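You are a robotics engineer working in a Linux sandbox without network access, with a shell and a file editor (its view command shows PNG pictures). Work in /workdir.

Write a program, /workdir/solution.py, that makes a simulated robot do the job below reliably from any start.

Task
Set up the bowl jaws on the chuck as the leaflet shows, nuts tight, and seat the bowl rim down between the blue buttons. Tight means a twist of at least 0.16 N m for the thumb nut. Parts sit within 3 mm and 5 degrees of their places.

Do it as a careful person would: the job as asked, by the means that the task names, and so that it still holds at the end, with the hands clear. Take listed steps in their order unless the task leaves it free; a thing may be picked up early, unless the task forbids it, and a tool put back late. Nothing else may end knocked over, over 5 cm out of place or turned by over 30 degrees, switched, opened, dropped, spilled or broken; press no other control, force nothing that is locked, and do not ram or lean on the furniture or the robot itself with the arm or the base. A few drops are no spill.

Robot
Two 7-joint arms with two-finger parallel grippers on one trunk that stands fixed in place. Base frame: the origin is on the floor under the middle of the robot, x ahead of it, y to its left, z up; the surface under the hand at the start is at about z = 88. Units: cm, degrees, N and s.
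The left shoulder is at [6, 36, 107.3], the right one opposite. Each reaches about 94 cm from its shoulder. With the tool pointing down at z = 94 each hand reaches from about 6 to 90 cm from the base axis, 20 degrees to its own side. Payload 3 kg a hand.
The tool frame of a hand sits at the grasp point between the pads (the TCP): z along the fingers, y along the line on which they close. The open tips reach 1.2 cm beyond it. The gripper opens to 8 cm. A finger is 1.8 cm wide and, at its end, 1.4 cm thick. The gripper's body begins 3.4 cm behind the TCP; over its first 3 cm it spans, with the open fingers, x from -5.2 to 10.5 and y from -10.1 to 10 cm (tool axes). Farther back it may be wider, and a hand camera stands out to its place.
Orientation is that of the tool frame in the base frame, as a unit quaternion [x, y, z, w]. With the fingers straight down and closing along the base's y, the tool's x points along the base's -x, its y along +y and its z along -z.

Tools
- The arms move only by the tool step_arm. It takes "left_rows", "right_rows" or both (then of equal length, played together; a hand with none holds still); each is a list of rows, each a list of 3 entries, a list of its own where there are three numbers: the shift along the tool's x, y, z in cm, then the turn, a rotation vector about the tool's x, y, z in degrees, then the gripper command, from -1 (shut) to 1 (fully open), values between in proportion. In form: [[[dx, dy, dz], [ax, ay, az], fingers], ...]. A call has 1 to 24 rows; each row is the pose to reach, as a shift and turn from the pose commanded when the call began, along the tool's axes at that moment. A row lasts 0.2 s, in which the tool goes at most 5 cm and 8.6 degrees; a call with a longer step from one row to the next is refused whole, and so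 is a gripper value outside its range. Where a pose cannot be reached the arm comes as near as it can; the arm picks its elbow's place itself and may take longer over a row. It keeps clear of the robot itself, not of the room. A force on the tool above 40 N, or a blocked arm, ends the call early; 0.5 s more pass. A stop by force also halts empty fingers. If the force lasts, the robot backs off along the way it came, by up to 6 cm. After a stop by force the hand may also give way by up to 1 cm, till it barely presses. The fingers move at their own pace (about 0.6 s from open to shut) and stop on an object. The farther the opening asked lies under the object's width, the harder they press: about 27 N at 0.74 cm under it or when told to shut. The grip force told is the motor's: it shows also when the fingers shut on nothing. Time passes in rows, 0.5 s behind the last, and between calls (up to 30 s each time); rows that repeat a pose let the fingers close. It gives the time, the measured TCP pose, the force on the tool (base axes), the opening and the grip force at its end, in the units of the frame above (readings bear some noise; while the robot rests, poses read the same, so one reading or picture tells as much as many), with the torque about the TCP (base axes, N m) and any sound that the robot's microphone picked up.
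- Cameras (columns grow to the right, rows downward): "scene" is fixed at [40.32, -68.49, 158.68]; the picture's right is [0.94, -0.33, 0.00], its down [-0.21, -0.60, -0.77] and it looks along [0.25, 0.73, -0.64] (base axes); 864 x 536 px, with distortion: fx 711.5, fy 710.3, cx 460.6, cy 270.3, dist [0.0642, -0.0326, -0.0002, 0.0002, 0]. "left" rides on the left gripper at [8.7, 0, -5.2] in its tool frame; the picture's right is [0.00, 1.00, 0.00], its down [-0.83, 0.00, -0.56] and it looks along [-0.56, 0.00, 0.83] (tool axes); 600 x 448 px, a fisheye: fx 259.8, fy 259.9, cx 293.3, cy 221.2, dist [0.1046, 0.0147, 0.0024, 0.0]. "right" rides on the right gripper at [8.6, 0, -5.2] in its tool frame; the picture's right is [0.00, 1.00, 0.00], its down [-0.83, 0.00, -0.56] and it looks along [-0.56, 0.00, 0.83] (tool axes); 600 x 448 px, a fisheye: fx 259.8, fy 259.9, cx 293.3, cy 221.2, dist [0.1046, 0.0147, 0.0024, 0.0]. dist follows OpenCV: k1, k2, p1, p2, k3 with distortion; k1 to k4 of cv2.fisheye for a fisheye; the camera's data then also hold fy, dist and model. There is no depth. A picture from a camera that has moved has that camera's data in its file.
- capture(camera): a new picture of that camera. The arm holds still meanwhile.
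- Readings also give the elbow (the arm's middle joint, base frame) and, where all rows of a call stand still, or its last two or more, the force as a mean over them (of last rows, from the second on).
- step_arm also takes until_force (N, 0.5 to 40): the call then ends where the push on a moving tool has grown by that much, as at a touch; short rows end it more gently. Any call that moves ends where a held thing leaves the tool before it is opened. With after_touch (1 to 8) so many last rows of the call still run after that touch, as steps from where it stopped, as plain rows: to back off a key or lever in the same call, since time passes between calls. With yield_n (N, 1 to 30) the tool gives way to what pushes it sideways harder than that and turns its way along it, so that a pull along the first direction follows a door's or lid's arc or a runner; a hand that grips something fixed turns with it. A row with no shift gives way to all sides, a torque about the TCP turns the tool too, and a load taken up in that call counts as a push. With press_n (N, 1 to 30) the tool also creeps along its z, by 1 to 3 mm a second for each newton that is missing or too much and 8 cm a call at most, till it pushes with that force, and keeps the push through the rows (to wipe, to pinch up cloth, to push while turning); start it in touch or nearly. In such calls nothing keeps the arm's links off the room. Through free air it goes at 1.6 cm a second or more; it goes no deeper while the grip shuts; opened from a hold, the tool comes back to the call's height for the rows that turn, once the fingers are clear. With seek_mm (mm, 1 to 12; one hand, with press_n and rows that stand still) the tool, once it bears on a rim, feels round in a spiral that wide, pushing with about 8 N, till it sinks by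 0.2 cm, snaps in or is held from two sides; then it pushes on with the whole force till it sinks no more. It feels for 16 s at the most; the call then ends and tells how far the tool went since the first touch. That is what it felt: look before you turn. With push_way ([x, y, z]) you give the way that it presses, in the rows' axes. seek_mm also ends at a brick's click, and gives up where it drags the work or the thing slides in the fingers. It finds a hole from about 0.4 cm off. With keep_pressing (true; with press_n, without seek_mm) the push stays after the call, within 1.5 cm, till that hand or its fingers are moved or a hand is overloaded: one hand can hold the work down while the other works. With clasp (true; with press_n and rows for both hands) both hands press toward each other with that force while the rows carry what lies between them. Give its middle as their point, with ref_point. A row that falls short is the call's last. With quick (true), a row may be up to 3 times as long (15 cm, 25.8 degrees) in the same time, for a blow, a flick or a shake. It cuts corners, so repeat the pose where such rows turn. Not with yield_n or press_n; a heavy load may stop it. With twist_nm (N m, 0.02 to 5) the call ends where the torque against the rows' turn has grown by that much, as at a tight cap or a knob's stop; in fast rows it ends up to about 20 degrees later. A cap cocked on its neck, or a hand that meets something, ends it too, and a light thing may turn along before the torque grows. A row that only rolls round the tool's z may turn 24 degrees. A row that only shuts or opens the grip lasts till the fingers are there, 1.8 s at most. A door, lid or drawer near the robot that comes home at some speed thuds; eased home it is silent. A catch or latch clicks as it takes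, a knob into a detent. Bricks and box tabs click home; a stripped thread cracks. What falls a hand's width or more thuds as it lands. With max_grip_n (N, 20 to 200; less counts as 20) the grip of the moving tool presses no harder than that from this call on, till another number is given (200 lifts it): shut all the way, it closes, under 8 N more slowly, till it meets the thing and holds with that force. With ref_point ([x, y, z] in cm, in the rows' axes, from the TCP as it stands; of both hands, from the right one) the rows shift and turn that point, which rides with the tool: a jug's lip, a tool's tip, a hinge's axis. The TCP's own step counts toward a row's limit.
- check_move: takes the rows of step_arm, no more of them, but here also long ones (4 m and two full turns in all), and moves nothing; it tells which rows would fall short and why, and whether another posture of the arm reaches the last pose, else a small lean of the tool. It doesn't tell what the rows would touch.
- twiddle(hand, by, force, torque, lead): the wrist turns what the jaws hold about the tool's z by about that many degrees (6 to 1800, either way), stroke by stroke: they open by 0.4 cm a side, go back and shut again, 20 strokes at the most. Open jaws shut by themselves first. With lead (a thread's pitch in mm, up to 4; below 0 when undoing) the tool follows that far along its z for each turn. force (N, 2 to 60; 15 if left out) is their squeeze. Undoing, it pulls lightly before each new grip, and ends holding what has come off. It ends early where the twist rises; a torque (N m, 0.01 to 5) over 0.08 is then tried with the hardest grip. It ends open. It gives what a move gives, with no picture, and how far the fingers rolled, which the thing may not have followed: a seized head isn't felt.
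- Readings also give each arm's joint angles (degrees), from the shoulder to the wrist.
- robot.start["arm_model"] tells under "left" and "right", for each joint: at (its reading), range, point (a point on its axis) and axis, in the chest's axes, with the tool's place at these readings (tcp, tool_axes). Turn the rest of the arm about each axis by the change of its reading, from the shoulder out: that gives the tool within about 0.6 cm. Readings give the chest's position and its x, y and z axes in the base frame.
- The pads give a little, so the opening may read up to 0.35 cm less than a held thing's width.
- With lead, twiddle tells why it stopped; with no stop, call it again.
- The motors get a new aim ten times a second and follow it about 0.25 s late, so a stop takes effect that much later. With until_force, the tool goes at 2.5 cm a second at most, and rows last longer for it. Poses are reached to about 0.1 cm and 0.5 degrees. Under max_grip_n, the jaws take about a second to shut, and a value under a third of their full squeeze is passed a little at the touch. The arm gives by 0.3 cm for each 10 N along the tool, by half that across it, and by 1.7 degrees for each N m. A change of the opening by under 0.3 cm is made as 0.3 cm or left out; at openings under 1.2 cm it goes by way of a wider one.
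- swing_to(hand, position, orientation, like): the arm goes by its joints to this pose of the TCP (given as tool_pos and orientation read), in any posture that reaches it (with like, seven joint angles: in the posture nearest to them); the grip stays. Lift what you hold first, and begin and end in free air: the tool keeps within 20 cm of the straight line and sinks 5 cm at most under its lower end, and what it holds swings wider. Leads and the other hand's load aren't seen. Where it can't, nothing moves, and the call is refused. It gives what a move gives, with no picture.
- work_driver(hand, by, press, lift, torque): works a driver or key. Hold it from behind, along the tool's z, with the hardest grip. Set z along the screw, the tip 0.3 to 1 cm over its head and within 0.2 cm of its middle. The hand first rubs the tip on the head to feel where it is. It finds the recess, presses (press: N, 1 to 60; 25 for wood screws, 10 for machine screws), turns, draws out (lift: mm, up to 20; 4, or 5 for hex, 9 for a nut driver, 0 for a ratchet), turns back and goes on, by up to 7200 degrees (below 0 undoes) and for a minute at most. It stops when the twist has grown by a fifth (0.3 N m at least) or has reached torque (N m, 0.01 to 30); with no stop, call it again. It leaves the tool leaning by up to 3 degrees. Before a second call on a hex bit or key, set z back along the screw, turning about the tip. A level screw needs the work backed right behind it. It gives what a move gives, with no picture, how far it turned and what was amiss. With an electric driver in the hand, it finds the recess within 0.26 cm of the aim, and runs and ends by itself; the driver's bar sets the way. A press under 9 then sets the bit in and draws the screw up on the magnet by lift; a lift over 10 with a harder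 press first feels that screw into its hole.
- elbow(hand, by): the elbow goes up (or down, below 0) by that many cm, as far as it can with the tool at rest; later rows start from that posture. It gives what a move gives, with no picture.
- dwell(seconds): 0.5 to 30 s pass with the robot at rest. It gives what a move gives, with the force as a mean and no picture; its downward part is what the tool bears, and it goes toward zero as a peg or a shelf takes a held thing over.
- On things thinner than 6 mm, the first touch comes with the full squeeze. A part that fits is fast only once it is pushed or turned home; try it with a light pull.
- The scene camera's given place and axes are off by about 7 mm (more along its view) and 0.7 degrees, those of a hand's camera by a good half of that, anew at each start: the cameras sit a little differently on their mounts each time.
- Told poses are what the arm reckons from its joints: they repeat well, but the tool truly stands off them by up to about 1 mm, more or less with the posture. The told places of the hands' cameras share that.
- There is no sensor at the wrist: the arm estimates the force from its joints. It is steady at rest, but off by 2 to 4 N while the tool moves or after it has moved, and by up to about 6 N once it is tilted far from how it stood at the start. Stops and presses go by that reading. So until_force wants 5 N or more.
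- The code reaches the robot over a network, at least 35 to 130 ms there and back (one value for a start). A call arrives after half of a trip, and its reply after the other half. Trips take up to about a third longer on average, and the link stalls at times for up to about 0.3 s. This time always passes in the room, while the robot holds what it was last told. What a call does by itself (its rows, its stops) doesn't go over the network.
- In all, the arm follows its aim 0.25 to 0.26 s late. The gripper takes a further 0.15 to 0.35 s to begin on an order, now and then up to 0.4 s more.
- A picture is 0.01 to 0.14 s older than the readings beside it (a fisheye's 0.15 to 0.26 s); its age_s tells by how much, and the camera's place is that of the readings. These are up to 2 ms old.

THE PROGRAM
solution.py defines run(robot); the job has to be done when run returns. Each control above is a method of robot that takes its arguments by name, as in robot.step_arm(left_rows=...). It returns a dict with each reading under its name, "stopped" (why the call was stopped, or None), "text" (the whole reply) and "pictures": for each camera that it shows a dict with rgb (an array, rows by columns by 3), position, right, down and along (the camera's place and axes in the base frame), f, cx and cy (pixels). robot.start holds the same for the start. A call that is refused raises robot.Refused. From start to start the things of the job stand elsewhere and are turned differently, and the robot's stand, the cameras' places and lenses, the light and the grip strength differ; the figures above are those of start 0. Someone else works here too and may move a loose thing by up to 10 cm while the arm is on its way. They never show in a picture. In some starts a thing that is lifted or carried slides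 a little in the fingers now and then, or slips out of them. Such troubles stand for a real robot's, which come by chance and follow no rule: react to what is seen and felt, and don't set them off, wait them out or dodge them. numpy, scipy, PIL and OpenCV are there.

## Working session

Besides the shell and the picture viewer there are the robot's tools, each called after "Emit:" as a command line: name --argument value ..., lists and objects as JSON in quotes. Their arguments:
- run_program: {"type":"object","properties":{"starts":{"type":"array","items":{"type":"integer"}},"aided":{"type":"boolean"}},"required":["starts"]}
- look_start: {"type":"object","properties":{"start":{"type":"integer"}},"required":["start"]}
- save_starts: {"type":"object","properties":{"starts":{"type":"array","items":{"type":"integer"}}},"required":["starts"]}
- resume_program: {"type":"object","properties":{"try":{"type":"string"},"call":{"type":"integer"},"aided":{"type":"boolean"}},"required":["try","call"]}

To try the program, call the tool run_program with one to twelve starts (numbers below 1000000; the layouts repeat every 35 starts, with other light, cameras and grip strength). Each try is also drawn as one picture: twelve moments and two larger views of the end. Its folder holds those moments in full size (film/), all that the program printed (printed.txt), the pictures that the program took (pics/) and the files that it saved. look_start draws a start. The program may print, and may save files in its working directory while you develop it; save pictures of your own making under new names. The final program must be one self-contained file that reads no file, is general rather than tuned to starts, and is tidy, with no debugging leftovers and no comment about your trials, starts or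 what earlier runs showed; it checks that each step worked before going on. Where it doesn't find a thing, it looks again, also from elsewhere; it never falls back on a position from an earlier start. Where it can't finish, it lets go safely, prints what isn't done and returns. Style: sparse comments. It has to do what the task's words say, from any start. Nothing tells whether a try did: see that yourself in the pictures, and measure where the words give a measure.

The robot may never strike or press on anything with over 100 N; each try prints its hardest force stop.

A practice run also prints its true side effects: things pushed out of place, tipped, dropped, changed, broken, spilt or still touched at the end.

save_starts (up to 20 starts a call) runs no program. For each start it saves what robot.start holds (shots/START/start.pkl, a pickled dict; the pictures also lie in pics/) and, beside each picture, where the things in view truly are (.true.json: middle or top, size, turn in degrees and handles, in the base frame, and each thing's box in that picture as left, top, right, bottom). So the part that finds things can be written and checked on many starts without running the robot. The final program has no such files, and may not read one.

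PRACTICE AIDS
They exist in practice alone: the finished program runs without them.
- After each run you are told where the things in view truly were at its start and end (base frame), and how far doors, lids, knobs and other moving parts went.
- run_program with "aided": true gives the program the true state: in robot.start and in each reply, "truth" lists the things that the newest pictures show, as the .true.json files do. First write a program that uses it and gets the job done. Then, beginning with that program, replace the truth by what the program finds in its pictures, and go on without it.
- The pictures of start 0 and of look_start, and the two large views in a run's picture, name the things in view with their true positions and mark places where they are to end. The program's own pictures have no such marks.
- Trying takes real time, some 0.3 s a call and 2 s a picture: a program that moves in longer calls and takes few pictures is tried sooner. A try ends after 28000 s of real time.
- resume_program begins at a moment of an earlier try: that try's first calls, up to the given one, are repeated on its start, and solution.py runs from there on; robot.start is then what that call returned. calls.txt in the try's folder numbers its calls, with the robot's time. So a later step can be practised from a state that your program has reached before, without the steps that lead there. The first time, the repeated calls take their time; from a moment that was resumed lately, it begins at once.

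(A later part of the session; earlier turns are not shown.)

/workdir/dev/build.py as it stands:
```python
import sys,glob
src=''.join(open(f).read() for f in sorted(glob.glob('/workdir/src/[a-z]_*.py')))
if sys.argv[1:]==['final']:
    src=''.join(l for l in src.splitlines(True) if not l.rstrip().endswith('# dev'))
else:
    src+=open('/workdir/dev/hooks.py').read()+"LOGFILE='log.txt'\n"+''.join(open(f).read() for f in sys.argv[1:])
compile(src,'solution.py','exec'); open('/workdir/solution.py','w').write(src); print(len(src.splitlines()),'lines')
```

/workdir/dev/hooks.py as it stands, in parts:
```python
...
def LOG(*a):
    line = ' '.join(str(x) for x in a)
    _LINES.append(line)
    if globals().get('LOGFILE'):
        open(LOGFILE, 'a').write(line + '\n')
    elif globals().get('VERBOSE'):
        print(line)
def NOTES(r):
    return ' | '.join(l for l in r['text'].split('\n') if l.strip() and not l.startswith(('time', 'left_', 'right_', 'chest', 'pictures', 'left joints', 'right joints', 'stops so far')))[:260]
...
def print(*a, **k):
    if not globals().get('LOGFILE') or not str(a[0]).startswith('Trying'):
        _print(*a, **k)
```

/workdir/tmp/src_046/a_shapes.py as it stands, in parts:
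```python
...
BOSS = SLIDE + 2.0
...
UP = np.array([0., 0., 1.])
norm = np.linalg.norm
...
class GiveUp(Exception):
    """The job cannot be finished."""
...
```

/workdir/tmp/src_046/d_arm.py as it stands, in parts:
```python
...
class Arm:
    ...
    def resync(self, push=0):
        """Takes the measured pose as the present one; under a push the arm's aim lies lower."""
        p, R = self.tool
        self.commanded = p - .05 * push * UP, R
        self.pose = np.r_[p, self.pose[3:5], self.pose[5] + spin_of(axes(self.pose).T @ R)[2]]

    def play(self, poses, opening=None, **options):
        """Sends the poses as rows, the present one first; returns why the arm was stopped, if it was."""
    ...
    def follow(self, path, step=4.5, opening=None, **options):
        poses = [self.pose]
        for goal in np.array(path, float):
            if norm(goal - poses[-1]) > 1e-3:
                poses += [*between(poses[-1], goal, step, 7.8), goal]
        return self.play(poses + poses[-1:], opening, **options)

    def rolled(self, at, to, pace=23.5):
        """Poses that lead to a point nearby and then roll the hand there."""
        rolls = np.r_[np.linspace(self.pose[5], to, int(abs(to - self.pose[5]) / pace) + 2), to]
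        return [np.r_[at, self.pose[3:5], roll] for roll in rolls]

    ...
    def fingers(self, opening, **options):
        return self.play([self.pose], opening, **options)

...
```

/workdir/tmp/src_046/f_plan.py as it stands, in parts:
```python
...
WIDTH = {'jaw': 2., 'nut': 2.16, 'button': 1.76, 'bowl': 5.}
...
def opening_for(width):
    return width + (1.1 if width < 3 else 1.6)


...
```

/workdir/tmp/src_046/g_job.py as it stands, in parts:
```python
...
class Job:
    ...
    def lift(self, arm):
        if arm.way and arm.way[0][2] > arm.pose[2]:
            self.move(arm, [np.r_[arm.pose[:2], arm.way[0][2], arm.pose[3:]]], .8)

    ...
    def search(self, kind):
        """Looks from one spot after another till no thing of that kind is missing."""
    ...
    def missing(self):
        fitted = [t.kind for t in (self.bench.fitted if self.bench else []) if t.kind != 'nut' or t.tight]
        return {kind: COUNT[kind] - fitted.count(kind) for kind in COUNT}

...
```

```bash
cd /workdir && python - <<'EOF'
import glob,re
n=0
for f in sorted(glob.glob('runs/04[1-5]*/log.txt')):
    last=[]; prev=''
    for l in open(f):
        w=l.split()
        if w[:1]==['stroke']:
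            m=re.search(r'(stopped.*)',prev); last.append((int(w[2]),abs(float(w[3])),w[5],m and m[1][:140]))
        elif w[:2]==['sits','nut'] and last:
            if max(x[1] for x in last[-3:])<.2:
                print(f,l.strip()[:90]); print('   ',[x[:3] for x in last]); print('   ',[x[3] for x in last[-3:]])
            last=[]
        prev=l
EOF
```

```text
runs/041_start172/log.txt sits nut p=[74.83  9.89 98.81] yaw=0.0 lean=0.0 s=0.75 [ 0.04 -0.07 -0.09]
    [(290, 0.07, 'False'), (290, 0.15, 'False'), (290, 0.07, 'False'), (290, 0.0, 'False'), (290, 0.12, 'False'), (290, 0.18, 'False'), (290, 0.06, 'False'), (290, 0.04, 'False'), (205, 0.24, 'False'), (185, 0.04, 'True'), (187, 0.17, 'True'), (192, 0.04, 'True')]
    ['stopped in row 18 (left hand): the torque grew by the amount asked; the commanded pose is now the measured one', 'stopped in row 18 (left hand): the torque grew by the amount asked; the commanded pose is now the measured one', 'stopped in row 19 (left hand): the torque grew by the amount asked; the commanded pose is now the measured one']
runs/041_start50/log.txt sits nut p=[80.03 14.87 98.89] yaw=0.0 lean=0.0 s=0.82 [ 0.06 -0.05 -0.01]
    [(290, 0.18, 'False'), (290, 0.06, 'False'), (290, 0.13, 'False'), (290, 0.07, 'False'), (290, 0.1, 'False'), (290, 0.25, 'False'), (290, 0.28, 'False'), (290, 0.09, 'False'), (145, 0.1, 'True'), (145, 0.0, 'True'), (145, 0.05, 'True')]
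    ['stopped in row 3 (left hand): the torque grew by the amount asked; the commanded pose is now the measured one', 'stopped in row 3 (left hand): the torque grew by the amount asked; the commanded pose is now the measured one', 'stopped in row 3 (left hand): the torque grew by the amount asked; the commanded pose is now the measured one']
runs/041_start50/log.txt sits nut p=[75.72 19.21 98.96] yaw=0.0 lean=0.0 s=0.75 [ 0.03 -0.02  0.06]
    [(290, 0.26, 'False'), (290, 0.01, 'False'), (290, 0.14, 'False'), (290, 0.01, 'False'), (290, 0.13, 'False'), (290, 0.17, 'False'), (290, 0.11, 'False'), (290, 0.12, 'False'), (152, 0.11, 'True'), (152, 0.15, 'True'), (152, 0.16, 'True')]
    ['stopped in row 5 (left hand): the torque grew by the amount asked; the commanded pose is now the measured one', 'stopped in row 6 (left hand): the torque grew by the amount asked; the commanded pose is now the measured one', 'stopped in row 6 (left hand): the torque grew by the amount asked; the commanded pose is now the measured one']
runs/041_start50/log.txt sits nut p=[75.71 10.59 98.89] yaw=0.0 lean=0.0 s=0.78 [ 0.05 -0.04 -0.01]
    [(290, 0.01, 'False'), (290, 0.14, 'False'), (290, 0.05, 'False'), (290, 0.07, 'False'), (290, 0.13, 'False'), (290, 0.19, 'False'), (290, 0.04, 'False'), (290, 0.13, 'False'), (145, 0.0, 'True'), (145, 0.06, 'True'), (146, 0.08, 'True')]
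    ['stopped in row 3 (left hand): the torque grew by the amount asked; the commanded pose is now the measured one', 'stopped in row 3 (left hand): the torque grew by the amount asked; the commanded pose is now the measured one', 'stopped in row 3 (left hand): the torque grew by the amount asked; the commanded pose is now the measured one']
runs/041_start50/log.txt sits nut p=[71.42 14.9  98.91] yaw=0.0 lean=0.0 s=0.77 [ 0.04 -0.05  0.01]
    [(290, 0.15, 'False'), (290, 0.12, 'False'), (290, 0.15, 'False'), (290, 0.03, 'False'), (290, 0.15, 'False'), (290, 0.07, 'False'), (290, 0.1, 'False'), (290, 0.03, 'False'), (155, 0.16, 'True'), (156, 0.13, 'True'), (155, 0.11, 'True')]
    ['stopped in row 6 (left hand): the torque grew by the amount asked; the commanded pose is now the measured one', 'stopped in row 7 (left hand): the torque grew by the amount asked; the commanded pose is now the measured one', 'stopped in row 7 (left hand): the torque grew by the amount asked; the commanded pose is now the measured one']
runs/042_start170/log.txt sits nut p=[70.59 10.61 98.87] yaw=0.0 lean=0.0 s=0.82 [-0.02  0.   -0.03]
    [(290, 0.03, 'False'), (290, 0.04, 'False'), (290, 0.0, 'False'), (290, 0.04, 'False'), (290, 0.02, 'False'), (290, 0.05, 'False'), (290, 0.33, 'False'), (290, 0.2, 'False'), (151, 0.01, 'True'), (150, 0.11, 'True'), (151, 0.0, 'True')]
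    ['stopped in row 5 (right hand): the torque grew by the amount asked; the commanded pose is now the measured one', 'stopped in row 5 (right hand): the torque grew by the amount asked; the commanded pose is now the measured one', 'stopped in row 5 (right hand): the torque grew by the amount asked; the commanded pose is now the measured one']
runs/042_start170/log.txt sits nut p=[70.6  19.2  98.92] yaw=0.0 lean=0.0 s=0.80 [-0.   -0.01  0.02]
    [(290, 0.06, 'False'), (290, 0.02, 'False'), (290, 0.12, 'False'), (290, 0.04, 'False'), (290, 0.16, 'False'), (290, 0.25, 'False'), (290, 0.24, 'False'), (290, 0.25, 'False'), (205, 0.33, 'False'), (145, 0.02, 'True'), (145, 0.07, 'True'), (146, 0.04, 'True')]
    ['stopped in row 3 (left hand): the torque grew by the amount asked; the commanded pose is now the measured one', 'stopped in row 3 (left hand): the torque grew by the amount asked; the commanded pose is now the measured one', 'stopped in row 3 (left hand): the torque grew by the amount asked; the commanded pose is now the measured one']
runs/042_start172/log.txt sits nut p=[70.46  5.74 98.84] yaw=0.0 lean=0.0 s=0.75 [-0.04  0.03 -0.06]
    [(290, 0.1, 'False'), (290, 0.16, 'False'), (290, 0.1, 'False'), (290, 0.02, 'False'), (290, 0.05, 'False'), (290, 0.11, 'False'), (290, 0.02, 'False'), (290, 0.01, 'False'), (148, 0.27, 'True'), (187, 0.08, 'True'), (205, 0.1, 'False'), (151, 0.04, 'True'), (189, 0.06, 'True'), (205, 0.17, 'False'), (191, 0.15, 'True'), (145, 0.01, 'True'), (147, 0.11, 'True')]
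    ['stopped in row 20 (right hand): the torque grew by the amount asked; the commanded pose is now the measured one', 'stopped in row 3 (right hand): the torque grew by the amount asked; the commanded pose is now the measured one', 'stopped in row 4 (right hand): the torque grew by the amount asked; the commanded pose is now the measured one']
runs/042_start172/log.txt sits nut p=[66.17 10.07 98.81] yaw=0.0 lean=0.0 s=0.82 [-0.03  0.05 -0.09]
    [(290, 0.05, 'False'), (290, 0.05, 'False'), (290, 0.12, 'False'), (290, 0.06, 'False'), (290, 0.05, 'False'), (290, 0.01, 'False'), (290, 0.16, 'False'), (290, 0.1, 'False'), (152, 0.01, 'True'), (153, 0.1, 'True'), (205, 0.22, 'False'), (153, 0.0, 'True'), (154, 0.02, 'True'), (152, 0.13, 'True')]
    ['stopped in row 5 (right hand): the torque grew by the amount asked; the commanded pose is now the measured one', 'stopped in row 6 (right hand): the torque grew by the amount asked; the commanded pose is now the measured one', 'stopped in row 5 (right hand): the torque grew by the amount asked; the commanded pose is now the measured one']
runs/042_start172/log.txt sits nut p=[74.85  9.96 98.82] yaw=0.0 lean=0.0 s=0.81 [ 0.05 -0.04 -0.08]
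    [(290, 0.08, 'False'), (290, 0.12, 'False'), (290, 0.17, 'False'), (290, 0.14, 'False'), (290, 0.04, 'False'), (290, 0.22, 'False'), (290, 0.0, 'False'), (290, 0.09, 'False'), (155, 0.06, 'True'), (156, 0.01, 'True'), (156, 0.09, 'True')]
    ['stopped in row 7 (left hand): the torque grew by the amount asked; the commanded pose is now the measured one', 'stopped in row 7 (left hand): the torque grew by the amount asked; the commanded pose is now the measured one', 'stopped in row 7 (left hand): the torque grew by the amount asked; the commanded pose is now the measured one']
runs/042_start172/log.txt sits nut p=[70.51 14.28 98.82] yaw=0.0 lean=0.0 s=0.68 [-0.   -0.03 -0.08]
    [(290, 0.16, 'False'), (290, 0.11, 'False'), (290, 0.03, 'False'), (290, 0.05, 'False'), (290, 0.02, 'False'), (290, 0.23, 'False'), (289, 0.05, 'True'), (290, 0.01, 'False'), (154, 0.04, 'True'), (155, 0.03, 'True'), (201, 0.11, 'True')]
    ['stopped in row 6 (left hand): the torque grew by the amount asked; the commanded pose is now the measured one', 'stopped in row 7 (left hand): the torque grew by the amount asked; the commanded pose is now the measured one', 'stopped in row 23 (left hand): the torque grew by the amount asked; the commanded pose is now the measured one']
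runs/042_start50/log.txt sits nut p=[80.02 14.84 98.81] yaw=0.0 lean=0.0 s=0.81 [ 0.04 -0.05 -0.09]
    [(290, 0.02, 'False'), (290, 0.0, 'False'), (290, 0.01, 'False'), (290, 0.01, 'False'), (290, 0.05, 'False'), (290, 0.24, 'False'), (290, 0.32, 'False'), (290, 0.13, 'False'), (167, 0.08, 'True'), (165, 0.11, 'True'), (151, 0.07, 'True')]
    ['stopped in row 11 (left hand): the torque grew by the amount asked; the commanded pose is now the measured one', 'stopped in row 10 (left hand): the torque grew by the amount asked; the commanded pose is now the measured one', 'stopped in row 4 (left hand): the torque grew by the amount asked; the commanded pose is now the measured one']
runs/042_start50/log.txt sits nut p=[71.41 14.85 98.82] yaw=0.0 lean=0.0 s=0.78 [ 0.03 -0.04 -0.08]
    [(290, 0.19, 'False'), (290, 0.16, 'False'), (290, 0.1, 'False'), (290, 0.03, 'False'), (290, 0.11, 'False'), (290, 0.04, 'False'), (290, 0.07, 'False'), (290, 0.02, 'False'), (156, 0.11, 'True'), (156, 0.17, 'True'), (157, 0.03, 'True')]
    ['stopped in row 7 (left hand): the torque grew by the amount asked; the commanded pose is now the measured one', 'stopped in row 7 (left hand): the torque grew by the amount asked; the commanded pose is now the measured one', 'stopped in row 7 (left hand): the torque grew by the amount asked; the commanded pose is now the measured one']
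runs/043_start172/log.txt sits nut p=[70.59  5.63 98.82] yaw=0.0 lean=0.0 s=0.76 [ 0.09 -0.05 -0.08]
    [(290, 0.21, 'False'), (290, 0.04, 'False'), (290, 0.08, 'False'), (290, 0.0, 'False'), (290, 0.13, 'False'), (290, 0.09, 'False'), (290, 0.02, 'False'), (290, 0.01, 'False'), (158, 0.1, 'True'), (157, 0.08, 'True'), (157, 0.03, 'True')]
    ['stopped in row 7 (right hand): the torque grew by the amount asked; the commanded pose is now the measured one', 'stopped in row 7 (right hand): the torque grew by the amount asked; the commanded pose is now the measured one', 'stopped in row 7 (right hand): the torque grew by the amount asked; the commanded pose is now the measured one']
runs/043_start172/log.txt sits nut p=[66.3   9.97 98.74] yaw=0.0 lean=0.0 s=0.84 [ 0.07 -0.03 -0.16]
    [(290, 0.01, 'False'), (290, 0.0, 'False'), (290, 0.01, 'False'), (290, 0.09, 'False'), (290, 0.22, 'False'), (290, 0.07, 'False'), (290, 0.11, 'False'), (290, 0.1, 'False'), (152, 0.01, 'True'), (152, 0.04, 'True'), (153, 0.04, 'True')]
    ['stopped in row 6 (right hand): the torque grew by the amount asked; the commanded pose is now the measured one', 'stopped in row 5 (right hand): the torque grew by the amount asked; the commanded pose is now the measured one', 'stopped in row 6 (right hand): the torque grew by the amount asked; the commanded pose is now the measured one']
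runs/043_start172/log.txt sits nut p=[70.55 14.28 98.85] yaw=0.0 lean=0.0 s=0.73 [ 0.    0.   -0.05]
    [(290, 0.12, 'False'), (290, 0.17, 'False'), (290, 0.22, 'False'), (290, 0.17, 'False'), (290, 0.01, 'False'), (290, 0.1, 'False'), (290, 0.29, 'False'), (85, 0.12, 'True'), (290, 0.26, 'False'), (171, 0.06, 'True'), (173, 0.1, 'True'), (170, 0.17, 'True')]
    ['stopped in row 13 (left hand): the torque grew by the amount asked; the commanded pose is now the measured one', 'stopped in row 13 (left hand): the torque grew by the amount asked; the commanded pose is now the measured one', 'stopped in row 12 (left hand): the torque grew by the amount asked; the commanded pose is now the measured one']
runs/043_start50/log.txt sits nut p=[80.01 14.86 98.86] yaw=0.0 lean=0.0 s=0.79 [ 0.03 -0.06 -0.04]
    [(290, 0.06, 'False'), (290, 0.07, 'False'), (290, 0.06, 'False'), (290, 0.15, 'False'), (290, 0.17, 'False'), (290, 0.0, 'False'), (290, 0.1, 'False'), (290, 0.03, 'False'), (146, 0.04, 'True'), (146, 0.11, 'True'), (147, 0.15, 'True')]
    ['stopped in row 3 (left hand): the torque grew by the amount asked; the commanded pose is now the measured one', 'stopped in row 3 (left hand): the torque grew by the amount asked; the commanded pose is now the measured one', 'stopped in row 4 (left hand): the torque grew by the amount asked; the commanded pose is now the measured one']
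runs/043_start50/log.txt sits nut p=[75.69 19.21 98.94] yaw=0.0 lean=0.0 s=0.76 [ 0.   -0.02  0.04]
    [(290, 0.01, 'False'), (290, 0.1, 'False'), (290, 0.24, 'False'), (290, 0.01, 'False'), (290, 0.0, 'False'), (290, 0.17, 'False'), (290, 0.12, 'False'), (194, 0.26, 'True'), (290, 0.22, 'False'), (149, 0.13, 'True'), (149, 0.15, 'True'), (148, 0.11, 'True')]
    ['stopped in row 4 (left hand): the torque grew by the amount asked; the commanded pose is now the measured one', 'stopped in row 4 (left hand): the torque grew by the amount asked; the commanded pose is now the measured one', 'stopped in row 4 (left hand): the torque grew by the amount asked; the commanded pose is now the measured one']
runs/043_start50/log.txt sits nut p=[75.68 10.56 98.85] yaw=0.0 lean=0.0 s=0.78 [ 0.02 -0.07 -0.05]
    [(290, 0.1, 'False'), (290, 0.07, 'False'), (290, 0.03, 'False'), (290, 0.08, 'False'), (290, 0.2, 'False'), (290, 0.28, 'False'), (290, 0.01, 'False'), (149, 0.17, 'True'), (290, 0.02, 'False'), (148, 0.05, 'True'), (148, 0.09, 'True'), (149, 0.16, 'True')]
    ['stopped in row 4 (left hand): the torque grew by the amount asked; the commanded pose is now the measured one', 'stopped in row 4 (left hand): the torque grew by the amount asked; the commanded pose is now the measured one', 'stopped in row 5 (left hand): the torque grew by the amount asked; the commanded pose is now the measured one']
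runs/045_start192/log.txt sits nut p=[74.92  5.12 98.8 ] yaw=0.0 lean=0.0 s=0.86 [ 0.04  0.02 -0.1 ]
    [(290, 0.07, 'False'), (290, 0.01, 'False'), (290, 0.01, 'False'), (290, 0.09, 'False'), (290, 0.07, 'False'), (290, 0.09, 'False'), (290, 0.0, 'False'), (168, 0.15, 'True'), (290, 0.12, 'False'), (164, 0.01, 'True'), (164, 0.05, 'True'), (162, 0.17, 'True')]
    ['stopped in row 10 (right hand): the torque grew by the amount asked; the commanded pose is now the measured one', 'stopped in row 10 (right hand): the torque grew by the amount asked; the commanded pose is now the measured one', 'stopped in row 9 (right hand): the torque grew by the amount asked; the commanded pose is now the measured one']
runs/045_start192/log.txt sits nut p=[70.61  9.44 98.81] yaw=0.0 lean=0.0 s=0.85 [ 0.03  0.05 -0.09]
    [(290, 0.07, 'False'), (290, 0.0, 'False'), (290, 0.16, 'False'), (290, 0.03, 'False'), (290, 0.1, 'False'), (290, 0.14, 'False'), (282, 0.18, 'True'), (55, 0.18, 'True'), (290, 0.29, 'False'), (145, 0.06, 'True'), (145, 0.19, 'True'), (145, 0.1, 'True')]
    ['stopped in row 3 (right hand): the torque grew by the amount asked; the commanded pose is now the measured one', 'stopped in row 3 (right hand): the torque grew by the amount asked; the commanded pose is now the measured one', 'stopped in row 3 (right hand): the torque grew by the amount asked; the commanded pose is now the measured one']
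runs/045_start192/log.txt sits nut p=[70.62  0.79 98.86] yaw=0.0 lean=0.0 s=0.80 [ 0.02  0.01 -0.04]
    [(290, 0.11, 'False'), (290, 0.03, 'False'), (290, 0.18, 'False'), (290, 0.1, 'False'), (290, 0.12, 'False'), (290, 0.01, 'False'), (244, 0.15, 'True'), (290, 0.24, 'False'), (155, 0.15, 'True'), (154, 0.12, 'True'), (155, 0.04, 'True')]
    ['stopped in row 6 (right hand): the torque grew by the amount asked; the commanded pose is now the measured one', 'stopped in row 6 (right hand): the torque grew by the amount asked; the commanded pose is now the measured one', 'stopped in row 6 (right hand): the torque grew by the amount asked; the commanded pose is now the measured one']
runs/045_start44/log.txt sits nut p=[74.8   4.97 98.75] yaw=0.0 lean=0.0 s=0.74 [ 0.01 -0.04 -0.15]
    [(290, 0.01, 'False'), (290, 0.06, 'False'), (290, 0.01, 'False'), (290, 0.01, 'False'), (290, 0.02, 'False'), (290, 0.06, 'False'), (277, 0.03, 'True'), (5, 0.11, 'True'), (5, 0.17, 'True')]
    ['stopped in row 15 (right hand): the torque grew by the amount asked; the commanded pose is now the measured one', 'stopped in row 3 (right hand): the torque grew by the amount asked; the commanded pose is now the measured one', 'stopped in row 3 (right hand): the torque grew by the amount asked; the commanded pose is now the measured one']
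runs/045_start44/log.txt sits nut p=[70.46  9.29 98.77] yaw=0.0 lean=0.0 s=0.66 [-0.02  0.   -0.13]
    [(290, 0.01, 'False'), (290, 0.03, 'False'), (290, 0.03, 'False'), (290, 0.12, 'False'), (290, 0.08, 'False'), (290, 0.03, 'False'), (253, 0.07, 'True'), (78, 0.12, 'True'), (32, 0.14, 'True')]
    ['stopped in row 14 (right hand): the torque grew by the amount asked; the commanded pose is now the measured one', 'stopped in row 5 (right hand): the torque grew by the amount asked; the commanded pose is now the measured one', 'stopped in row 3 (right hand): the torque grew by the amount asked; the commanded pose is now the measured one']
```

```bash
cd /workdir && head -c 900 dev/nutlog.py; echo ....; head -c 600 dev/tot.py; echo ....; ls tmp/*.py | tr '\n' ' '; grep -l 'twiddle' tmp/*.py runs/*/solution.py 2>/dev/null | head; cat dev/hooks.py | head -30
```

```text
import sys,re
for d in sys.argv[1:]:
    out=d[-7:]
    for l in open(f'/workdir/runs/{d}/log.txt'):
        w=l.split()
        if w[:1]==['stroke']:
            if w[1]=='0': out+='\n  '
            m=float(w[3]); last=(f'{w[1]}:{w[2]}{"!" if w[5]=="True" else ""}', m, w[5]=='True' or int(w[1])>5)
        if w[:1]==['free'] and last[2]: out+=f'{last[0]}({last[1]-float(w[1]):.2f}) '
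        if w[:1]==['MISHAP']: out+='['+' '.join(w[1:])[:48].replace('stopped in row','ST')+'] '
    print(out)
....
import sys,re,glob
for d in sorted(sum([glob.glob(f'/workdir/runs/{a}*') for a in sys.argv[1:]],[])):
    out=[]; st=[]; tr=False; dep=None
    for l in open(d+'/log.txt'):
        w=l.split()
        if not w: continue
        if w[0]=='depth': dep=w[1]
        if 'twist_nm' in l and w[0] in 'lr': tr="0.22" in l.split('twist_nm')[1][:9]
        if w[0]=='stroke': st.append(int(w[2])-145*tr)
        elif (w[:2]==['sits','nut'] or w[0]=='MISHAP') and st:
            out.append(f'{sum(st[:-3])}+{sum(st[-3:])}'); st=[]
    print(d.split('/')[-1],' '.join(out[:4]))
....
tmp/a.py tmp/collect.py tmp/e1.py tmp/far.py tmp/far2.py tmp/final_029.py tmp/final_032.py tmp/final_037.py tmp/final_044.py tmp/final_046.py tmp/flip.py tmp/h170.py tmp/hand.py tmp/hfault.py tmp/mont.py tmp/mont2.py tmp/mt.py tmp/pl.py tmp/src_all.py tmp/t.py tmp/tab.py tmp/ver.py tmp/y.py runs/006_start0/solution.py
runs/008_start0/solution.py
runs/009_start0/solution.py
runs/010_start0/solution.py
runs/011_start0/solution.py
runs/012_start0/solution.py
runs/015_start0/solution.py
runs/018_start0/solution.py
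runs/019_start0/solution.py
runs/019_start11/solution.py


import pickle as _pickle, time as _time
np.set_printoptions(suppress=True, linewidth=200)
_LINES = []
_VIEWS = []
def LOG(*a):
    line = ' '.join(str(x) for x in a)
    _LINES.append(line)
    if globals().get('LOGFILE'):
        open(LOGFILE, 'a').write(line + '\n')
    elif globals().get('VERBOSE'):
        print(line)
def NOTES(r):
    return ' | '.join(l for l in r['text'].split('\n') if l.strip() and not l.startswith(('time', 'left_', 'right_', 'chest', 'pictures', 'left joints', 'right joints', 'stops so far')))[:260]
def SHOW(t):
    return f'{t.kind} p={t.p.round(2)} yaw={t.yaw:.1f} lean={t.lean:.1f} s={t.score:.2f}'
def KEEP(arm, picture):
    if globals().get('LOGFILE'):
        p, R = arm.tool
        n = len(_VIEWS); _VIEWS.append(0)
        _pickle.dump(dict(name=arm.name, picture=picture, tool=(p - arm.eye.offset, R), width=arm.read('width'), eye=vars(arm.eye)), open(f'v{n:03d}.pkl', 'wb'))
        LOG('    view', n, arm.name)
def DUMP(bench):
    if globals().get('LOGFILE'):
        _pickle.dump({k: ([dict(vars(t), views=[]) for t in v] if k in ('loose', 'fitted') else dict(vars(v), views=[]) if isinstance(v, Thing) else v) for k, v in vars(bench).items()}, open('bench.pkl', 'wb'))
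_print = print
def print(*a, **k):
    if not globals().get('LOGFILE') or not str(a[0]).startswith('Trying'):
        _print(*a, **k)
```

```bash
cd /workdir && python dev/nutlog.py $(ls runs | grep '^04[235]') | cut -c1-150
```

```text
tart170
  6:290(0.33) 7:290(0.15) 8:151!(-0.07) 9:150!(0.00) 10:151!(-0.05) 
  6:290(0.29) 7:16!(0.17) 8:19!(0.28) 9:19!(0.15) 
  6:267!(0.10) 7:35!(0.08) 8:290(-0.07) 9:151!(-0.19) 10:151!(-0.18) 11:169!(-0.05) 
  6:290(-0.13) 7:290(0.35) 8:205(0.19) 9:145!(-0.07) 10:145!(0.04) 11:146!(-0.01) [a bowl did not stay in its place] 
tart172
  6:290(0.13) 7:290(-0.01) 8:148!(0.26) 9:187!(0.06) 10:205(0.07) 11:151!(0.05) 12:189!(0.05) 13:205(0.08) 14:191!(0.15) 15:145!(0.18) 16:147!(0.10) 
  6:290(0.15) 7:290(0.11) 8:152!(0.00) 9:153!(-0.02) 10:205(0.21) 11:153!(-0.05) 12:154!(0.00) 13:152!(-0.18) 
  6:290(0.07) 7:290(-0.05) 8:155!(-0.02) 9:156!(0.06) 10:156!(-0.02) 
  6:289!(0.09) 7:290(0.09) 8:154!(0.14) 9:155!(0.07) 10:201!(0.10) [a bowl did not stay in its place] 
start44
  6:290(0.07) 7:35!(0.18) 8:30!(0.08) 9:36!(0.15) 
  6:260!(0.16) 7:38!(0.03) 8:35!(0.21) 
  6:255!(0.13) 7:36!(0.02) 8:82!(0.09) 
  6:270!(-0.16) 7:58!(-0.06) 8:21!(0.08) [a bowl did not stay in its place] 
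start50[a jaw is not where it was] 
  6:290(-0.18) 7:290(-0.07) 8:167!(-0.05) 9:165!(-0.18) 10:151!(-0.04) 
  6:290(-0.06) 7:290(-0.10) 8:172!(-0.09) 9:148!(-0.02) 10:171!(-0.10) 
  6:290(-0.03) 7:121!(0.07) 8:290(-0.18) 9:157!(-0.07) 10:160!(0.23) 11:158!(0.05) 
  6:290(0.02) 7:290(0.04) 8:156!(-0.09) 9:156!(-0.09) 10:157!(0.00) [a bowl did not stay in its place] [a bowl is not where it was] 
tart172
  6:290(-0.07) 7:290(-0.03) 8:158!(0.04) 9:157!(0.03) 10:157!(0.00) 
  6:290(0.10) 7:290(0.15) 8:152!(-0.12) 9:152!(-0.03) 10:153!(-0.05) 
  6:290(-0.12) 7:290(-0.10) 8:171!(-0.15) 9:157!(-0.11) 10:172!(-0.10) 
  6:290(-0.17) 7:85!(0.21) 8:290(-0.23) 9:171!(0.10) 10:173!(0.12) 11:170!(-0.14) 
start50
  6:290(0.24) 7:290(0.16) 8:146!(0.02) 9:146!(0.03) 10:147!(0.03) 
  6:290(0.24) 7:194!(0.31) 8:290(0.28) 9:149!(-0.03) 10:149!(-0.04) 11:148!(-0.13) 
  6:290(0.07) 7:149!(0.28) 8:290(0.17) 9:148!(-0.12) 10:148!(-0.11) 11:149!(0.03) 
  6:290(0.14) 7:290(-0.04) 8:197!(0.01) 9:151!(-0.04) 10:150!(0.07) [ST 9 (left hand): the force on the t] [ST 8 (left hand): the force on the t] 
tart192[a jaw slipped out of the fingers] 
  6:290(-0.02) 7:168!(0.15) 8:290(-0.19) 9:164!(-0.13) 10:164!(0.03) 11:162!(-0.14) 
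  6:282!(0.13) 7:55!(0.21) 8:290(0.21) 9:145!(-0.07) 10:145!(0.06) 11:145!(-0.01) 
  6:244!(0.13) 7:290(0.20) 8:155!(-0.05) 9:154!(-0.16) 10:155!(-0.16) 
  6:290(0.28) 7:162!(0.02) 8:290(0.13) 9:155!(-0.23) 10:155!(-0.10) 11:155!(-0.14) [a button is not where it was] [a button is not where it was] [a bu
start44
  6:277!(-0.02) 7:5!(0.17) 8:5!(0.23) 
  6:253!(-0.07) 7:78!(0.14) 8:32!(0.28) 
  6:256!(0.11) 7:30!(0.25) 8:28!(0.24) [no free way for the arm] [no free way for the arm] 
  6:290(0.14) 7:290(0.05) 8:145!(-0.13) 9:145!(-0.12) 10:146!(-0.07) [a button is not where it was] [a button is not where it was] [a button is not wh
```

```bash
cd /workdir && cat > tmp/htight.py <<'EOF'

_screw = Job.screw
def true_nut(job, arm, nut):
    r = job.robot.capture(camera=arm.name)
    T = r['truth']; T = T.get('things', T) if isinstance(T, dict) else T
    if isinstance(T, dict): T = sum([v if isinstance(v, list) else [v] for v in T.values()], [])
    out = []
    for t in T:
        s = str(t)
        if 'nut' in s:
            c = next((v for k, v in t.items() if k in ('centre', 'middle', 'center')), None)
            if c is None or norm(np.array(c[:2]) - nut.p[:2]) < 1.5:
                out.append({k: v for k, v in t.items() if k not in ('box', 'size', 'name', 'handles')})
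    return str(out[:1])[:200]
def screw(self, nut):
    _screw(self, nut)
    arm = self.active
    LOG('TIGHT before', true_nut(self, arm, nut))
    top = arm.pose.copy()
    mid = 45 * arm.side
    for torque in (.2, .4):
        arm.play(arm.rolled(top[:3], mid)); arm.resync()
        z = BOSS + 1.58 + 3 * np.sin(np.radians(-top[4]))
        arm.follow([np.r_[arm.way[0][:2], z, top[3:5], mid]], .5, until_force=12)
        arm.reply = self.robot.twiddle(hand=arm.name, by=90, torque=torque, lead=1)
        LOG('TIGHT twiddle', torque, NOTES(arm.reply))
        arm.resync(); arm.opening = opening_for(WIDTH['nut']) + .5
        arm.fingers(arm.opening)
        arm.follow([np.r_[arm.pose[:2], top[2], arm.pose[3:]]], .8)
        LOG('TIGHT after', true_nut(self, arm, nut))
    if not self.missing()['nut']:
        raise GiveUp('test over')
Job.screw = screw
EOF
python dev/build.py tmp/htight.py
```

```text
1581 lines
```

Emit:
run_program --starts '[172,50,192]' --aided true

```text
start 172: the program ran to its end; ended at 1290 s after 618 calls; force stops 0; side effects: none; picture: runs/047_start172/film.png
truly, at the start (base frame, cm): flat jaw middle [63.0, 45.7, 89.0], turned -92.0 degrees; flat jaw middle [61.4, 33.4, 89.0], turned -89.0 degrees; flat jaw middle [81.4, 44.5, 89.0], turned -80.0 degrees; flat jaw middle [85.5, 30.6, 89.0], turned -85.0 degrees; jaw button middle [55.2, -3.1, 90.0], turned 178.0 degrees; jaw button middle [55.0, -7.9, 90.0], turned 178.0 degrees; jaw button middle [54.8, -12.7, 90.0], turned 178.0 degrees; jaw button middle [54.6, -17.5, 90.0], turned 178.0 degrees; jaw button middle [60.0, -3.3, 90.0], turned 178.0 degrees; jaw button middle [59.8, -8.1, 90.0], turned 178.0 degrees; jaw button middle [59.6, -12.9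, 90.0], turned 178.0 degrees; jaw button middle [59.4, -17.7, 90.0], turned 178.0 degrees; upturned cherry bowl middle [73.3, -8.7, 91.6], turned -164.0 degrees; thumb nut middle [64.4, -29.4, 88.6], turned 160.0 degrees; thumb nut middle [81.2, -21.6, 88.6], turned 160.0 degrees; thumb nut middle [79.5, -30.8, 88.6], turned -144.0 degrees
truly, at the end (base frame, cm): flat jaw middle [76.9, 10.0, 97.9], turned 0.0 degrees; flat jaw middle [70.6, 16.3, 97.9], turned 90.0 degrees; flat jaw middle [70.6, 3.6, 97.9], turned -90.0 degrees; flat jaw middle [64.3, 10.0, 97.9], turned 180.0 degrees; jaw button middle [55.2, -3.1, 90.0], turned 178.0 degrees; jaw button middle [55.0, -7.9, 90.0], turned 178.0 degrees; jaw button middle [54.8, -12.7, 90.0], turned 178.0 degrees; jaw button middle [54.6, -17.5, 90.0], turned 178.0 degrees; jaw button middle [60.0, -3.3, 90.0], turned 178.0 degrees; jaw button middle [59.8, -8.1, 90.0], turned 178.0 degrees; jaw button middle [59.6, -12.9, 90.0], turned 178.0 degrees; jaw button middle [59.4, -17.7, 90.0], turned 178.0 degrees; upturned cherry bowl middle [73.3, -8.7, 91.6], turned -164.0 degrees; thumb nut middle [70.6, 5.7, 99.5], turned -31.0 degrees; thumb nut middle [74.9, 10.0, 99.5], turned -38.0 degrees; thumb nut middle [66.3, 10.0, 99.5], turned 52.0 degrees
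Stopped: test over. Not fitted: 8 x button, 1 x bowl

start 50: the program ran to its end; ended at 1409 s after 656 calls; force stops 0; side effects: none; picture: runs/047_start50/film.png
truly, at the start (base frame, cm): flat jaw middle [65.5, 50.6, 89.0], turned -87.0 degrees; flat jaw middle [68.4, 30.8, 89.0], turned -75.0 degrees; flat jaw middle [92.1, 51.4, 89.0], turned -91.0 degrees; flat jaw middle [94.3, 37.1, 89.0], turned -95.0 degrees; jaw button middle [63.9, 4.9, 90.0], turned 179.0 degrees; jaw button middle [63.9, 0.1, 90.0], turned 179.0 degrees; jaw button middle [63.8, -4.7, 90.0], turned 179.0 degrees; jaw button middle [63.8, -9.5, 90.0], turned 179.0 degrees; jaw button middle [68.7, 4.9, 90.0], turned 179.0 degrees; jaw button middle [68.7, 0.1, 90.0], turned 179.0 degrees; jaw button middle [68.6, -4.7, 90.0], turned 179.0 degrees; jaw button middle [68.6, -9.5, 90.0], turned 179.0 degrees; upturned cherry bowl middle [80.6, -10.2, 91.6], turned -177.0 degrees; thumb nut middle [69.3, -17.4, 88.6], turned 81.0 degrees; thumb nut middle [66.3, -24.0, 88.6], turned 164.0 degrees; thumb nut middle [73.9, -22.3, 88.6], turned -161.0 degrees
truly, at the end (base frame, cm): flat jaw middle [75.6, 21.2, 97.9], turned 90.0 degrees; flat jaw middle [81.9, 15.0, 97.9], turned 1.0 degrees; flat jaw middle [75.6, 8.6, 97.9], turned -89.0 degrees; flat jaw middle [69.3, 15.1, 97.9], turned 179.0 degrees; jaw button middle [63.9, 4.9, 90.0], turned 179.0 degrees; jaw button middle [63.9, 0.1, 90.0], turned 179.0 degrees; jaw button middle [63.8, -4.7, 90.0], turned 179.0 degrees; jaw button middle [63.8, -9.5, 90.0], turned 179.0 degrees; jaw button middle [68.7, 4.9, 90.0], turned 179.0 degrees; jaw button middle [68.7, 0.1, 90.0], turned 179.0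 degrees; jaw button middle [68.6, -4.7, 90.0], turned 179.0 degrees; jaw button middle [68.6, -9.5, 90.0], turned 179.0 degrees; upturned cherry bowl middle [80.6, -10.2, 91.6], turned -177.0 degrees; thumb nut middle [75.6, 19.3, 99.5], turned -107.0 degrees; thumb nut middle [79.9, 15.0, 99.5], turned 5.0 degrees; thumb nut middle [75.6, 10.7, 99.5], turned 65.0 degrees
Stopped: test over. Not fitted: 8 x button, 1 x bowl

start 192: the program ran to its end; ended at 1339 s after 611 calls; force stops 0; side effects: none; picture: runs/047_start192/film.png
truly, at the start (base frame, cm): flat jaw middle [63.3, 38.7, 89.0], turned -92.0 degrees; flat jaw middle [64.2, 23.9, 89.0], turned -91.0 degrees; flat jaw middle [88.0, 40.6, 89.0], turned -99.0 degrees; flat jaw middle [90.4, 24.9, 89.0], turned -91.0 degrees; jaw button middle [55.4, -7.3, 90.0], turned -172.0 degrees; jaw button middle [56.1, -12.1, 90.0], turned -172.0 degrees; jaw button middle [56.7, -16.9, 90.0], turned -172.0 degrees; jaw button middle [57.4, -21.6, 90.0], turned -172.0 degrees; jaw button middle [60.2, -6.7, 90.0], turned -172.0 degrees; jaw button middle [60.8, -11.4, 90.0], turned -172.0 degrees; jaw button middle [61.5, -16.2, 90.0], turned -172.0 degrees; jaw button middle [62.1, -20.9, 90.0], turned -172.0 degrees; upturned cherry bowl middle [74.9, -16.5, 91.6], turned 177.0 degrees; thumb nut middle [63.1, -33.5, 88.6], turned -162.0 degrees; thumb nut middle [61.4, -28.4, 88.6], turned 8.0 degrees; thumb nut middle [74.7, -32.7, 88.6], turned 165.0 degrees
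truly, at the end (base frame, cm): flat jaw middle [76.9, 5.0, 97.9], turned 0.0 degrees; flat jaw middle [70.6, 11.3, 97.9], turned 90.0 degrees; flat jaw middle [70.6, -1.3, 97.9], turned -89.0 degrees; flat jaw middle [64.3, 5.0, 97.9], turned 179.0 degrees; jaw button middle [55.4, -7.3, 90.0], turned -172.0 degrees; jaw button middle [56.1, -12.1, 90.0], turned -172.0 degrees; jaw button middle [56.7, -16.9, 90.0], turned -172.0 degrees; jaw button middle [57.4, -21.6, 90.0], turned -172.0 degrees; jaw button middle [60.2, -6.7, 90.0], turned -172.0 degrees; jaw button middle [60.8, -11.4, 90.0], turned -172.0 degrees; jaw button middle [61.5, -16.2, 90.0], turned -172.0 degrees; jaw button middle [62.1, -20.9, 90.0], turned -172.0 degrees; upturned cherry bowl middle [74.9, -16.5, 91.6], turned 177.0 degrees; thumb nut middle [70.6, 9.3, 99.5], turned 16.0 degrees; thumb nut middle [74.9, 5.0, 99.5], turned 171.0 degrees; thumb nut middle [70.6, 0.7, 99.5], turned -42.0 degrees
Stopped: test over. Not fitted: 8 x button, 1 x bowl
```

```bash
cd /workdir && python dev/build.py final >/dev/null; cmp solution.py tmp/final_046.py && echo restored; grep TIGHT runs/047_start172/log.txt | head -5 | cut -c1-330
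```

```text
restored
TIGHT before [{'centre': [70.6, 5.7, 99.5], 'yaw': -31.0, 'tilt': 0, 'foot_top_z': [98.9, 100.1]}]
TIGHT twiddle 0.2 fingers rolled: 90.0 | strokes: 2
TIGHT after [{'centre': [70.6, 5.7, 99.5], 'yaw': -31.0, 'tilt': 0, 'foot_top_z': [98.9, 100.1]}]
TIGHT twiddle 0.4 fingers rolled: 90.0 | strokes: 2
TIGHT after [{'centre': [70.6, 5.7, 99.5], 'yaw': -31.0, 'tilt': 0, 'foot_top_z': [98.9, 100.1]}]
```

```bash
cd /workdir && for d in runs/047*; do grep TIGHT $d/log.txt | sed -E "s/.*'yaw': ([-0-9.]+).*/y\1/; s/TIGHT twiddle/T/; s/fingers rolled: //; s/ \| strokes: /\//" | tr '\n' ' ' | cut -c1-900; echo; done; grep -h -i 'twiddle\|rolled' runs/0{06,08,09,10,11,12,15,18,19}*/log.txt 2>/dev/null | sed -E 's/.*(fingers rolled.*)/\1/' | sed -E 's/[0-9]+\.[0-9]+/N/g' | sort | uniq -c | sort -rn | head -8 | cut -c1-220
```

```text
y-31.0 T 0.2 90.0/2 y-31.0 T 0.4 90.0/2 y-31.0 y52.0 T 0.2 2.0/2 | stopped: the twist at the wrist rose to the torque asked for y52.0 T 0.4 90.0/2 y52.0 y-38.0 T 0.2 90.0/2 y-38.0 T 0.4 90.0/2 y-38.0 TIGHT before [] T 0.2 44.0/2 | stopped: the twist at the wrist rose to the torque asked for TIGHT after [] T 0.4 90.0/2 TIGHT after [] 

y172.0 T 0.2 54.0/2 | stopped: the twist at the wrist rose to the torque asked for y172.0 T 0.4 90.0/2 y171.0 y16.0 T 0.2 77.0/2 | stopped: the twist at the wrist rose to the torque asked for y16.0 T 0.4 90.0/2 y16.0 y-42.0 T 0.2 2.0/2 | stopped: the twist at the wrist rose to the torque asked for y-42.0 T 0.4 90.0/2 y-42.0 TIGHT before [] T 0.2 90.0/3 TIGHT after [] T 0.4 90.0/2 TIGHT after [] 

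y6.0 T 0.2 2.0/2 | stopped: the twist at the wrist rose to the torque asked for y5.0 T 0.4 90.0/2 y5.0 y-107.0 T 0.2 90.0/3 y-107.0 T 0.4 90.0/2 y-107.0 y65.0 T 0.2 90.0/3 y65.0 T 0.4 90.0/2 y65.0 TIGHT before [] T 0.2 90.0/2 TIGHT after [] T 0.4 90.0/2 TIGHT after [] 

      3 fingers rolled: N | strokes: 2 | stopped: the twist at the wrist rose to the torque asked for
      1 fingers rolled: N | strokes: 4
      1 fingers rolled: N | strokes: 3
```

```bash
cd /workdir && python - <<'EOF'
import glob,numpy as np,collections
D=collections.defaultdict(list); per=collections.defaultdict(list)
for f in glob.glob('runs/0[34]*/log.txt'):
    for l in open(f):
        w=l.split()
        if w[:1]==['stroke']: cur=(int(w[1]),int(w[2]),float(w[3]),w[5]=='True')
        elif w[:1]==['free']:
            k,a,m,st=cur
            if a==290 and not st and k>0:
                D[min(k,8)].append((m,float(w[1])))
                if k>=7: per[f].append(m-float(w[1]))
            elif st and k>=6: D['stop45' if not 144<=a<=206 else 'stop22'].append((m,float(w[1])))
for k in D:
    a=np.array(D[k]); print(k,len(a),'held %.3f sd %.2f  free %.3f  diff %.3f sd %.2f'%(a[:,0].mean(),a[:,0].std(),a[:,1].mean(),(a[:,0]-a[:,1]).mean(),(a[:,0]-a[:,1]).std()))
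EOF
```

```text
1 76 held -0.020 sd 0.10  free -0.021  diff 0.001 sd 0.07
2 76 held -0.025 sd 0.12  free -0.015  diff -0.010 sd 0.05
3 76 held -0.014 sd 0.09  free -0.006  diff -0.008 sd 0.05
4 76 held -0.026 sd 0.11  free -0.012  diff -0.014 sd 0.05
5 76 held -0.031 sd 0.12  free -0.028  diff -0.004 sd 0.08
6 58 held 0.024 sd 0.18  free -0.017  diff 0.042 sd 0.13
7 50 held 0.023 sd 0.18  free -0.036  diff 0.059 sd 0.14
stop22 208 held -0.035 sd 0.14  free -0.021  diff -0.014 sd 0.11
8 14 held -0.007 sd 0.16  free -0.042  diff 0.035 sd 0.15
stop45 55 held 0.129 sd 0.13  free 0.005  diff 0.124 sd 0.12
```

```bash
cd /workdir && cat > tmp/htight.py <<'EOF'

_screw, _comes = Job.screw, Job.comes_off
def probe(job, arm, at, levels, tag):
    out = []
    for th in levels:
        arm.follow([arm.pose]); arm.fingers(3.8); arm.resync()
        arm.play(arm.rolled(at + .3 * UP, 45 * arm.side)); arm.resync()
        arm.follow([np.r_[at, arm.pose[3:5], 45 * arm.side]])
        arm.fingers(0)
        st = arm.play(arm.rolled(at - .08 * UP, 45 * arm.side + 60, 2.8), twist_nm=th)
        out.append(f'{th}:' + (str(round(arm.pose[5] - 45 * arm.side)) if st else '-'))
    arm.follow([arm.pose]); arm.fingers(3.8); arm.resync()
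    LOG('TIGHT', tag, ' '.join(out))
def comes_off(self, arm):
    at = arm.pose[:3].copy()
    r = _comes(self, arm)
    if not r:
        probe(self, arm, at, (.03, .06, .1, .15), 'free')
    return r
def screw(self, nut):
    _screw(self, nut)
    arm = self.active
    top = arm.pose.copy()
    at = np.r_[arm.way[0][:2], BOSS + 1.58 + 3 * np.sin(np.radians(-top[4]))]
    arm.follow([np.r_[at + .3 * UP, top[3:]]], .5)
    probe(self, arm, at, (.22, .28, .34, .4, .5), 'tight')
    self.lift(arm)
    if not self.missing()['nut']:
        raise GiveUp('test over')
Job.screw, Job.comes_off = screw, comes_off
EOF
python dev/build.py tmp/htight.py
```

```text
1578 lines
```

Emit:
run_program --starts '[172,50]' --aided true

```text
start 172: the program ran to its end; ended at 1553 s after 796 calls; force stops 0; side effects: none; picture: runs/048_start172/film.png
truly, at the start (base frame, cm): flat jaw middle [63.0, 45.7, 89.0], turned -92.0 degrees; flat jaw middle [61.4, 33.4, 89.0], turned -89.0 degrees; flat jaw middle [81.4, 44.5, 89.0], turned -80.0 degrees; flat jaw middle [85.5, 30.6, 89.0], turned -85.0 degrees; jaw button middle [55.2, -3.1, 90.0], turned 178.0 degrees; jaw button middle [55.0, -7.9, 90.0], turned 178.0 degrees; jaw button middle [54.8, -12.7, 90.0], turned 178.0 degrees; jaw button middle [54.6, -17.5, 90.0], turned 178.0 degrees; jaw button middle [60.0, -3.3, 90.0], turned 178.0 degrees; jaw button middle [59.8, -8.1, 90.0], turned 178.0 degrees; jaw button middle [59.6, -12.9, 90.0], turned 178.0 degrees; jaw button middle [59.4, -17.7, 90.0], turned 178.0 degrees; upturned cherry bowl middle [73.3, -8.7, 91.6], turned -164.0 degrees; thumb nut middle [64.4, -29.4, 88.6], turned 160.0 degrees; thumb nut middle [81.2, -21.6, 88.6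], turned 160.0 degrees; thumb nut middle [79.5, -30.8, 88.6], turned -144.0 degrees
truly, at the end (base frame, cm): flat jaw middle [70.6, 16.3, 97.9], turned 90.0 degrees; flat jaw middle [76.9, 10.0, 97.9], turned 0.0 degrees; flat jaw middle [70.5, 3.7, 97.9], turned -90.0 degrees; flat jaw middle [64.3, 10.0, 97.9], turned 180.0 degrees; jaw button middle [55.2, -3.1, 90.0], turned 178.0 degrees; jaw button middle [55.0, -7.9, 90.0], turned 178.0 degrees; jaw button middle [54.8, -12.7, 90.0], turned 178.0 degrees; jaw button middle [54.6, -17.5, 90.0], turned 178.0 degrees; jaw button middle [60.0, -3.3, 90.0], turned 178.0 degrees; jaw button middle [59.8, -8.1, 90.0], turned 178.0 degrees; jaw button middle [59.6, -12.9, 90.0], turned 178.0 degrees; jaw button middle [59.4, -17.7, 90.0], turned 178.0 degrees; upturned cherry bowl middle [73.3, -8.7, 91.6], turned -164.0 degrees; thumb nut middle [70.6, 5.7, 99.5], turned -34.0 degrees; thumb nut middle [74.9, 10.0, 99.5], turned -40.0 degrees; thumb nut middle [66.3, 10.0, 99.5], turned 49.0 degrees
Stopped: test over. Not fitted: 8 x button, 1 x bowl

start 50: the program ran to its end; ended at 1708 s after 880 calls; force stops 0; side effects: none; picture: runs/048_start50/film.png
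truly, at the start (base frame, cm): flat jaw middle [65.5, 50.6, 89.0], turned -87.0 degrees; flat jaw middle [68.4, 30.8, 89.0], turned -75.0 degrees; flat jaw middle [92.1, 51.4, 89.0], turned -91.0 degrees; flat jaw middle [94.3, 37.1, 89.0], turned -95.0 degrees; jaw button middle [63.9, 4.9, 90.0], turned 179.0 degrees; jaw button middle [63.9, 0.1, 90.0], turned 179.0 degrees; jaw button middle [63.8, -4.7, 90.0], turned 179.0 degrees; jaw button middle [63.8, -9.5, 90.0], turned 179.0 degrees; jaw button middle [68.7, 4.9, 90.0], turned 179.0 degrees; jaw button middle [68.7, 0.1, 90.0], turned 179.0 degrees; jaw button middle [68.6, -4.7, 90.0], turned 179.0 degrees; jaw button middle [68.6, -9.5, 90.0], turned 179.0 degrees; upturned cherry bowl middle [80.6, -10.2, 91.6], turned -177.0 degrees; thumb nut middle [69.3, -17.4, 88.6], turned 81.0 degrees; thumb nut middle [66.3, -24.0, 88.6], turned 164.0 degrees; thumb nut middle [73.9, -22.3, 88.6], turned -161.0 degrees
truly, at the end (base frame, cm): flat jaw middle [81.9, 15.0, 97.9], turned 1.0 degrees; flat jaw middle [75.6, 21.3, 97.9], turned 89.0 degrees; flat jaw middle [75.6, 8.7, 97.9], turned -89.0 degrees; flat jaw middle [69.3, 15.0, 97.9], turned 180.0 degrees; jaw button middle [63.9, 4.9, 90.0], turned 179.0 degrees; jaw button middle [63.9, 0.1, 90.0], turned 179.0 degrees; jaw button middle [63.8, -4.7, 90.0], turned 179.0 degrees; jaw button middle [63.8, -9.5, 90.0], turned 179.0 degrees; jaw button middle [68.7, 4.9, 90.0], turned 179.0 degrees; jaw button middle [68.7, 0.1, 90.0], turned 179.0 degrees; jaw button middle [68.6, -4.7, 90.0], turned 179.0 degrees; jaw button middle [68.6, -9.5, 90.0], turned 179.0 degrees; upturned cherry bowl middle [80.6, -10.2, 91.6], turned -177.0 degrees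; thumb nut middle [75.6, 19.3, 99.5], turned -103.0 degrees; thumb nut middle [79.9, 15.0, 99.5], turned 41.0 degrees; thumb nut middle [75.6, 10.7, 99.5], turned 36.0 degrees
Stopped: test over. Not fitted: 8 x button, 1 x bowl
```

```bash
cd /workdir && python dev/build.py final >/dev/null; cmp solution.py tmp/final_046.py && echo restored; for d in runs/048*; do grep TIGHT $d/log.txt | cut -c7- | paste - -; echo; done
```

```text
restored
free 0.03:10 0.06:9 0.1:2 0.15:31	tight 0.22:1 0.28:- 0.34:5 0.4:- 0.5:-
free 0.03:6 0.06:2 0.1:45 0.15:2	tight 0.22:15 0.28:11 0.34:11 0.4:- 0.5:-
free 0.03:9 0.06:34 0.1:19 0.15:-	tight 0.22:39 0.28:- 0.34:- 0.4:- 0.5:-
free 0.03:28 0.06:2 0.1:2 0.15:-	tight 0.22:38 0.28:37 0.34:- 0.4:- 0.5:-

free 0.03:- 0.06:21 0.1:23 0.15:7	tight 0.22:10 0.28:10 0.34:11 0.4:11 0.5:-
free 0.03:30 0.06:6 0.1:11 0.15:11	tight 0.22:22 0.28:- 0.34:23 0.4:23 0.5:-
free 0.03:3 0.06:3 0.1:- 0.15:-	tight 0.22:10 0.28:11 0.34:57 0.4:- 0.5:-
free 0.03:1 0.06:7 0.1:- 0.15:-	tight 0.22:4 0.28:10 0.34:- 0.4:- 0.5:-
```

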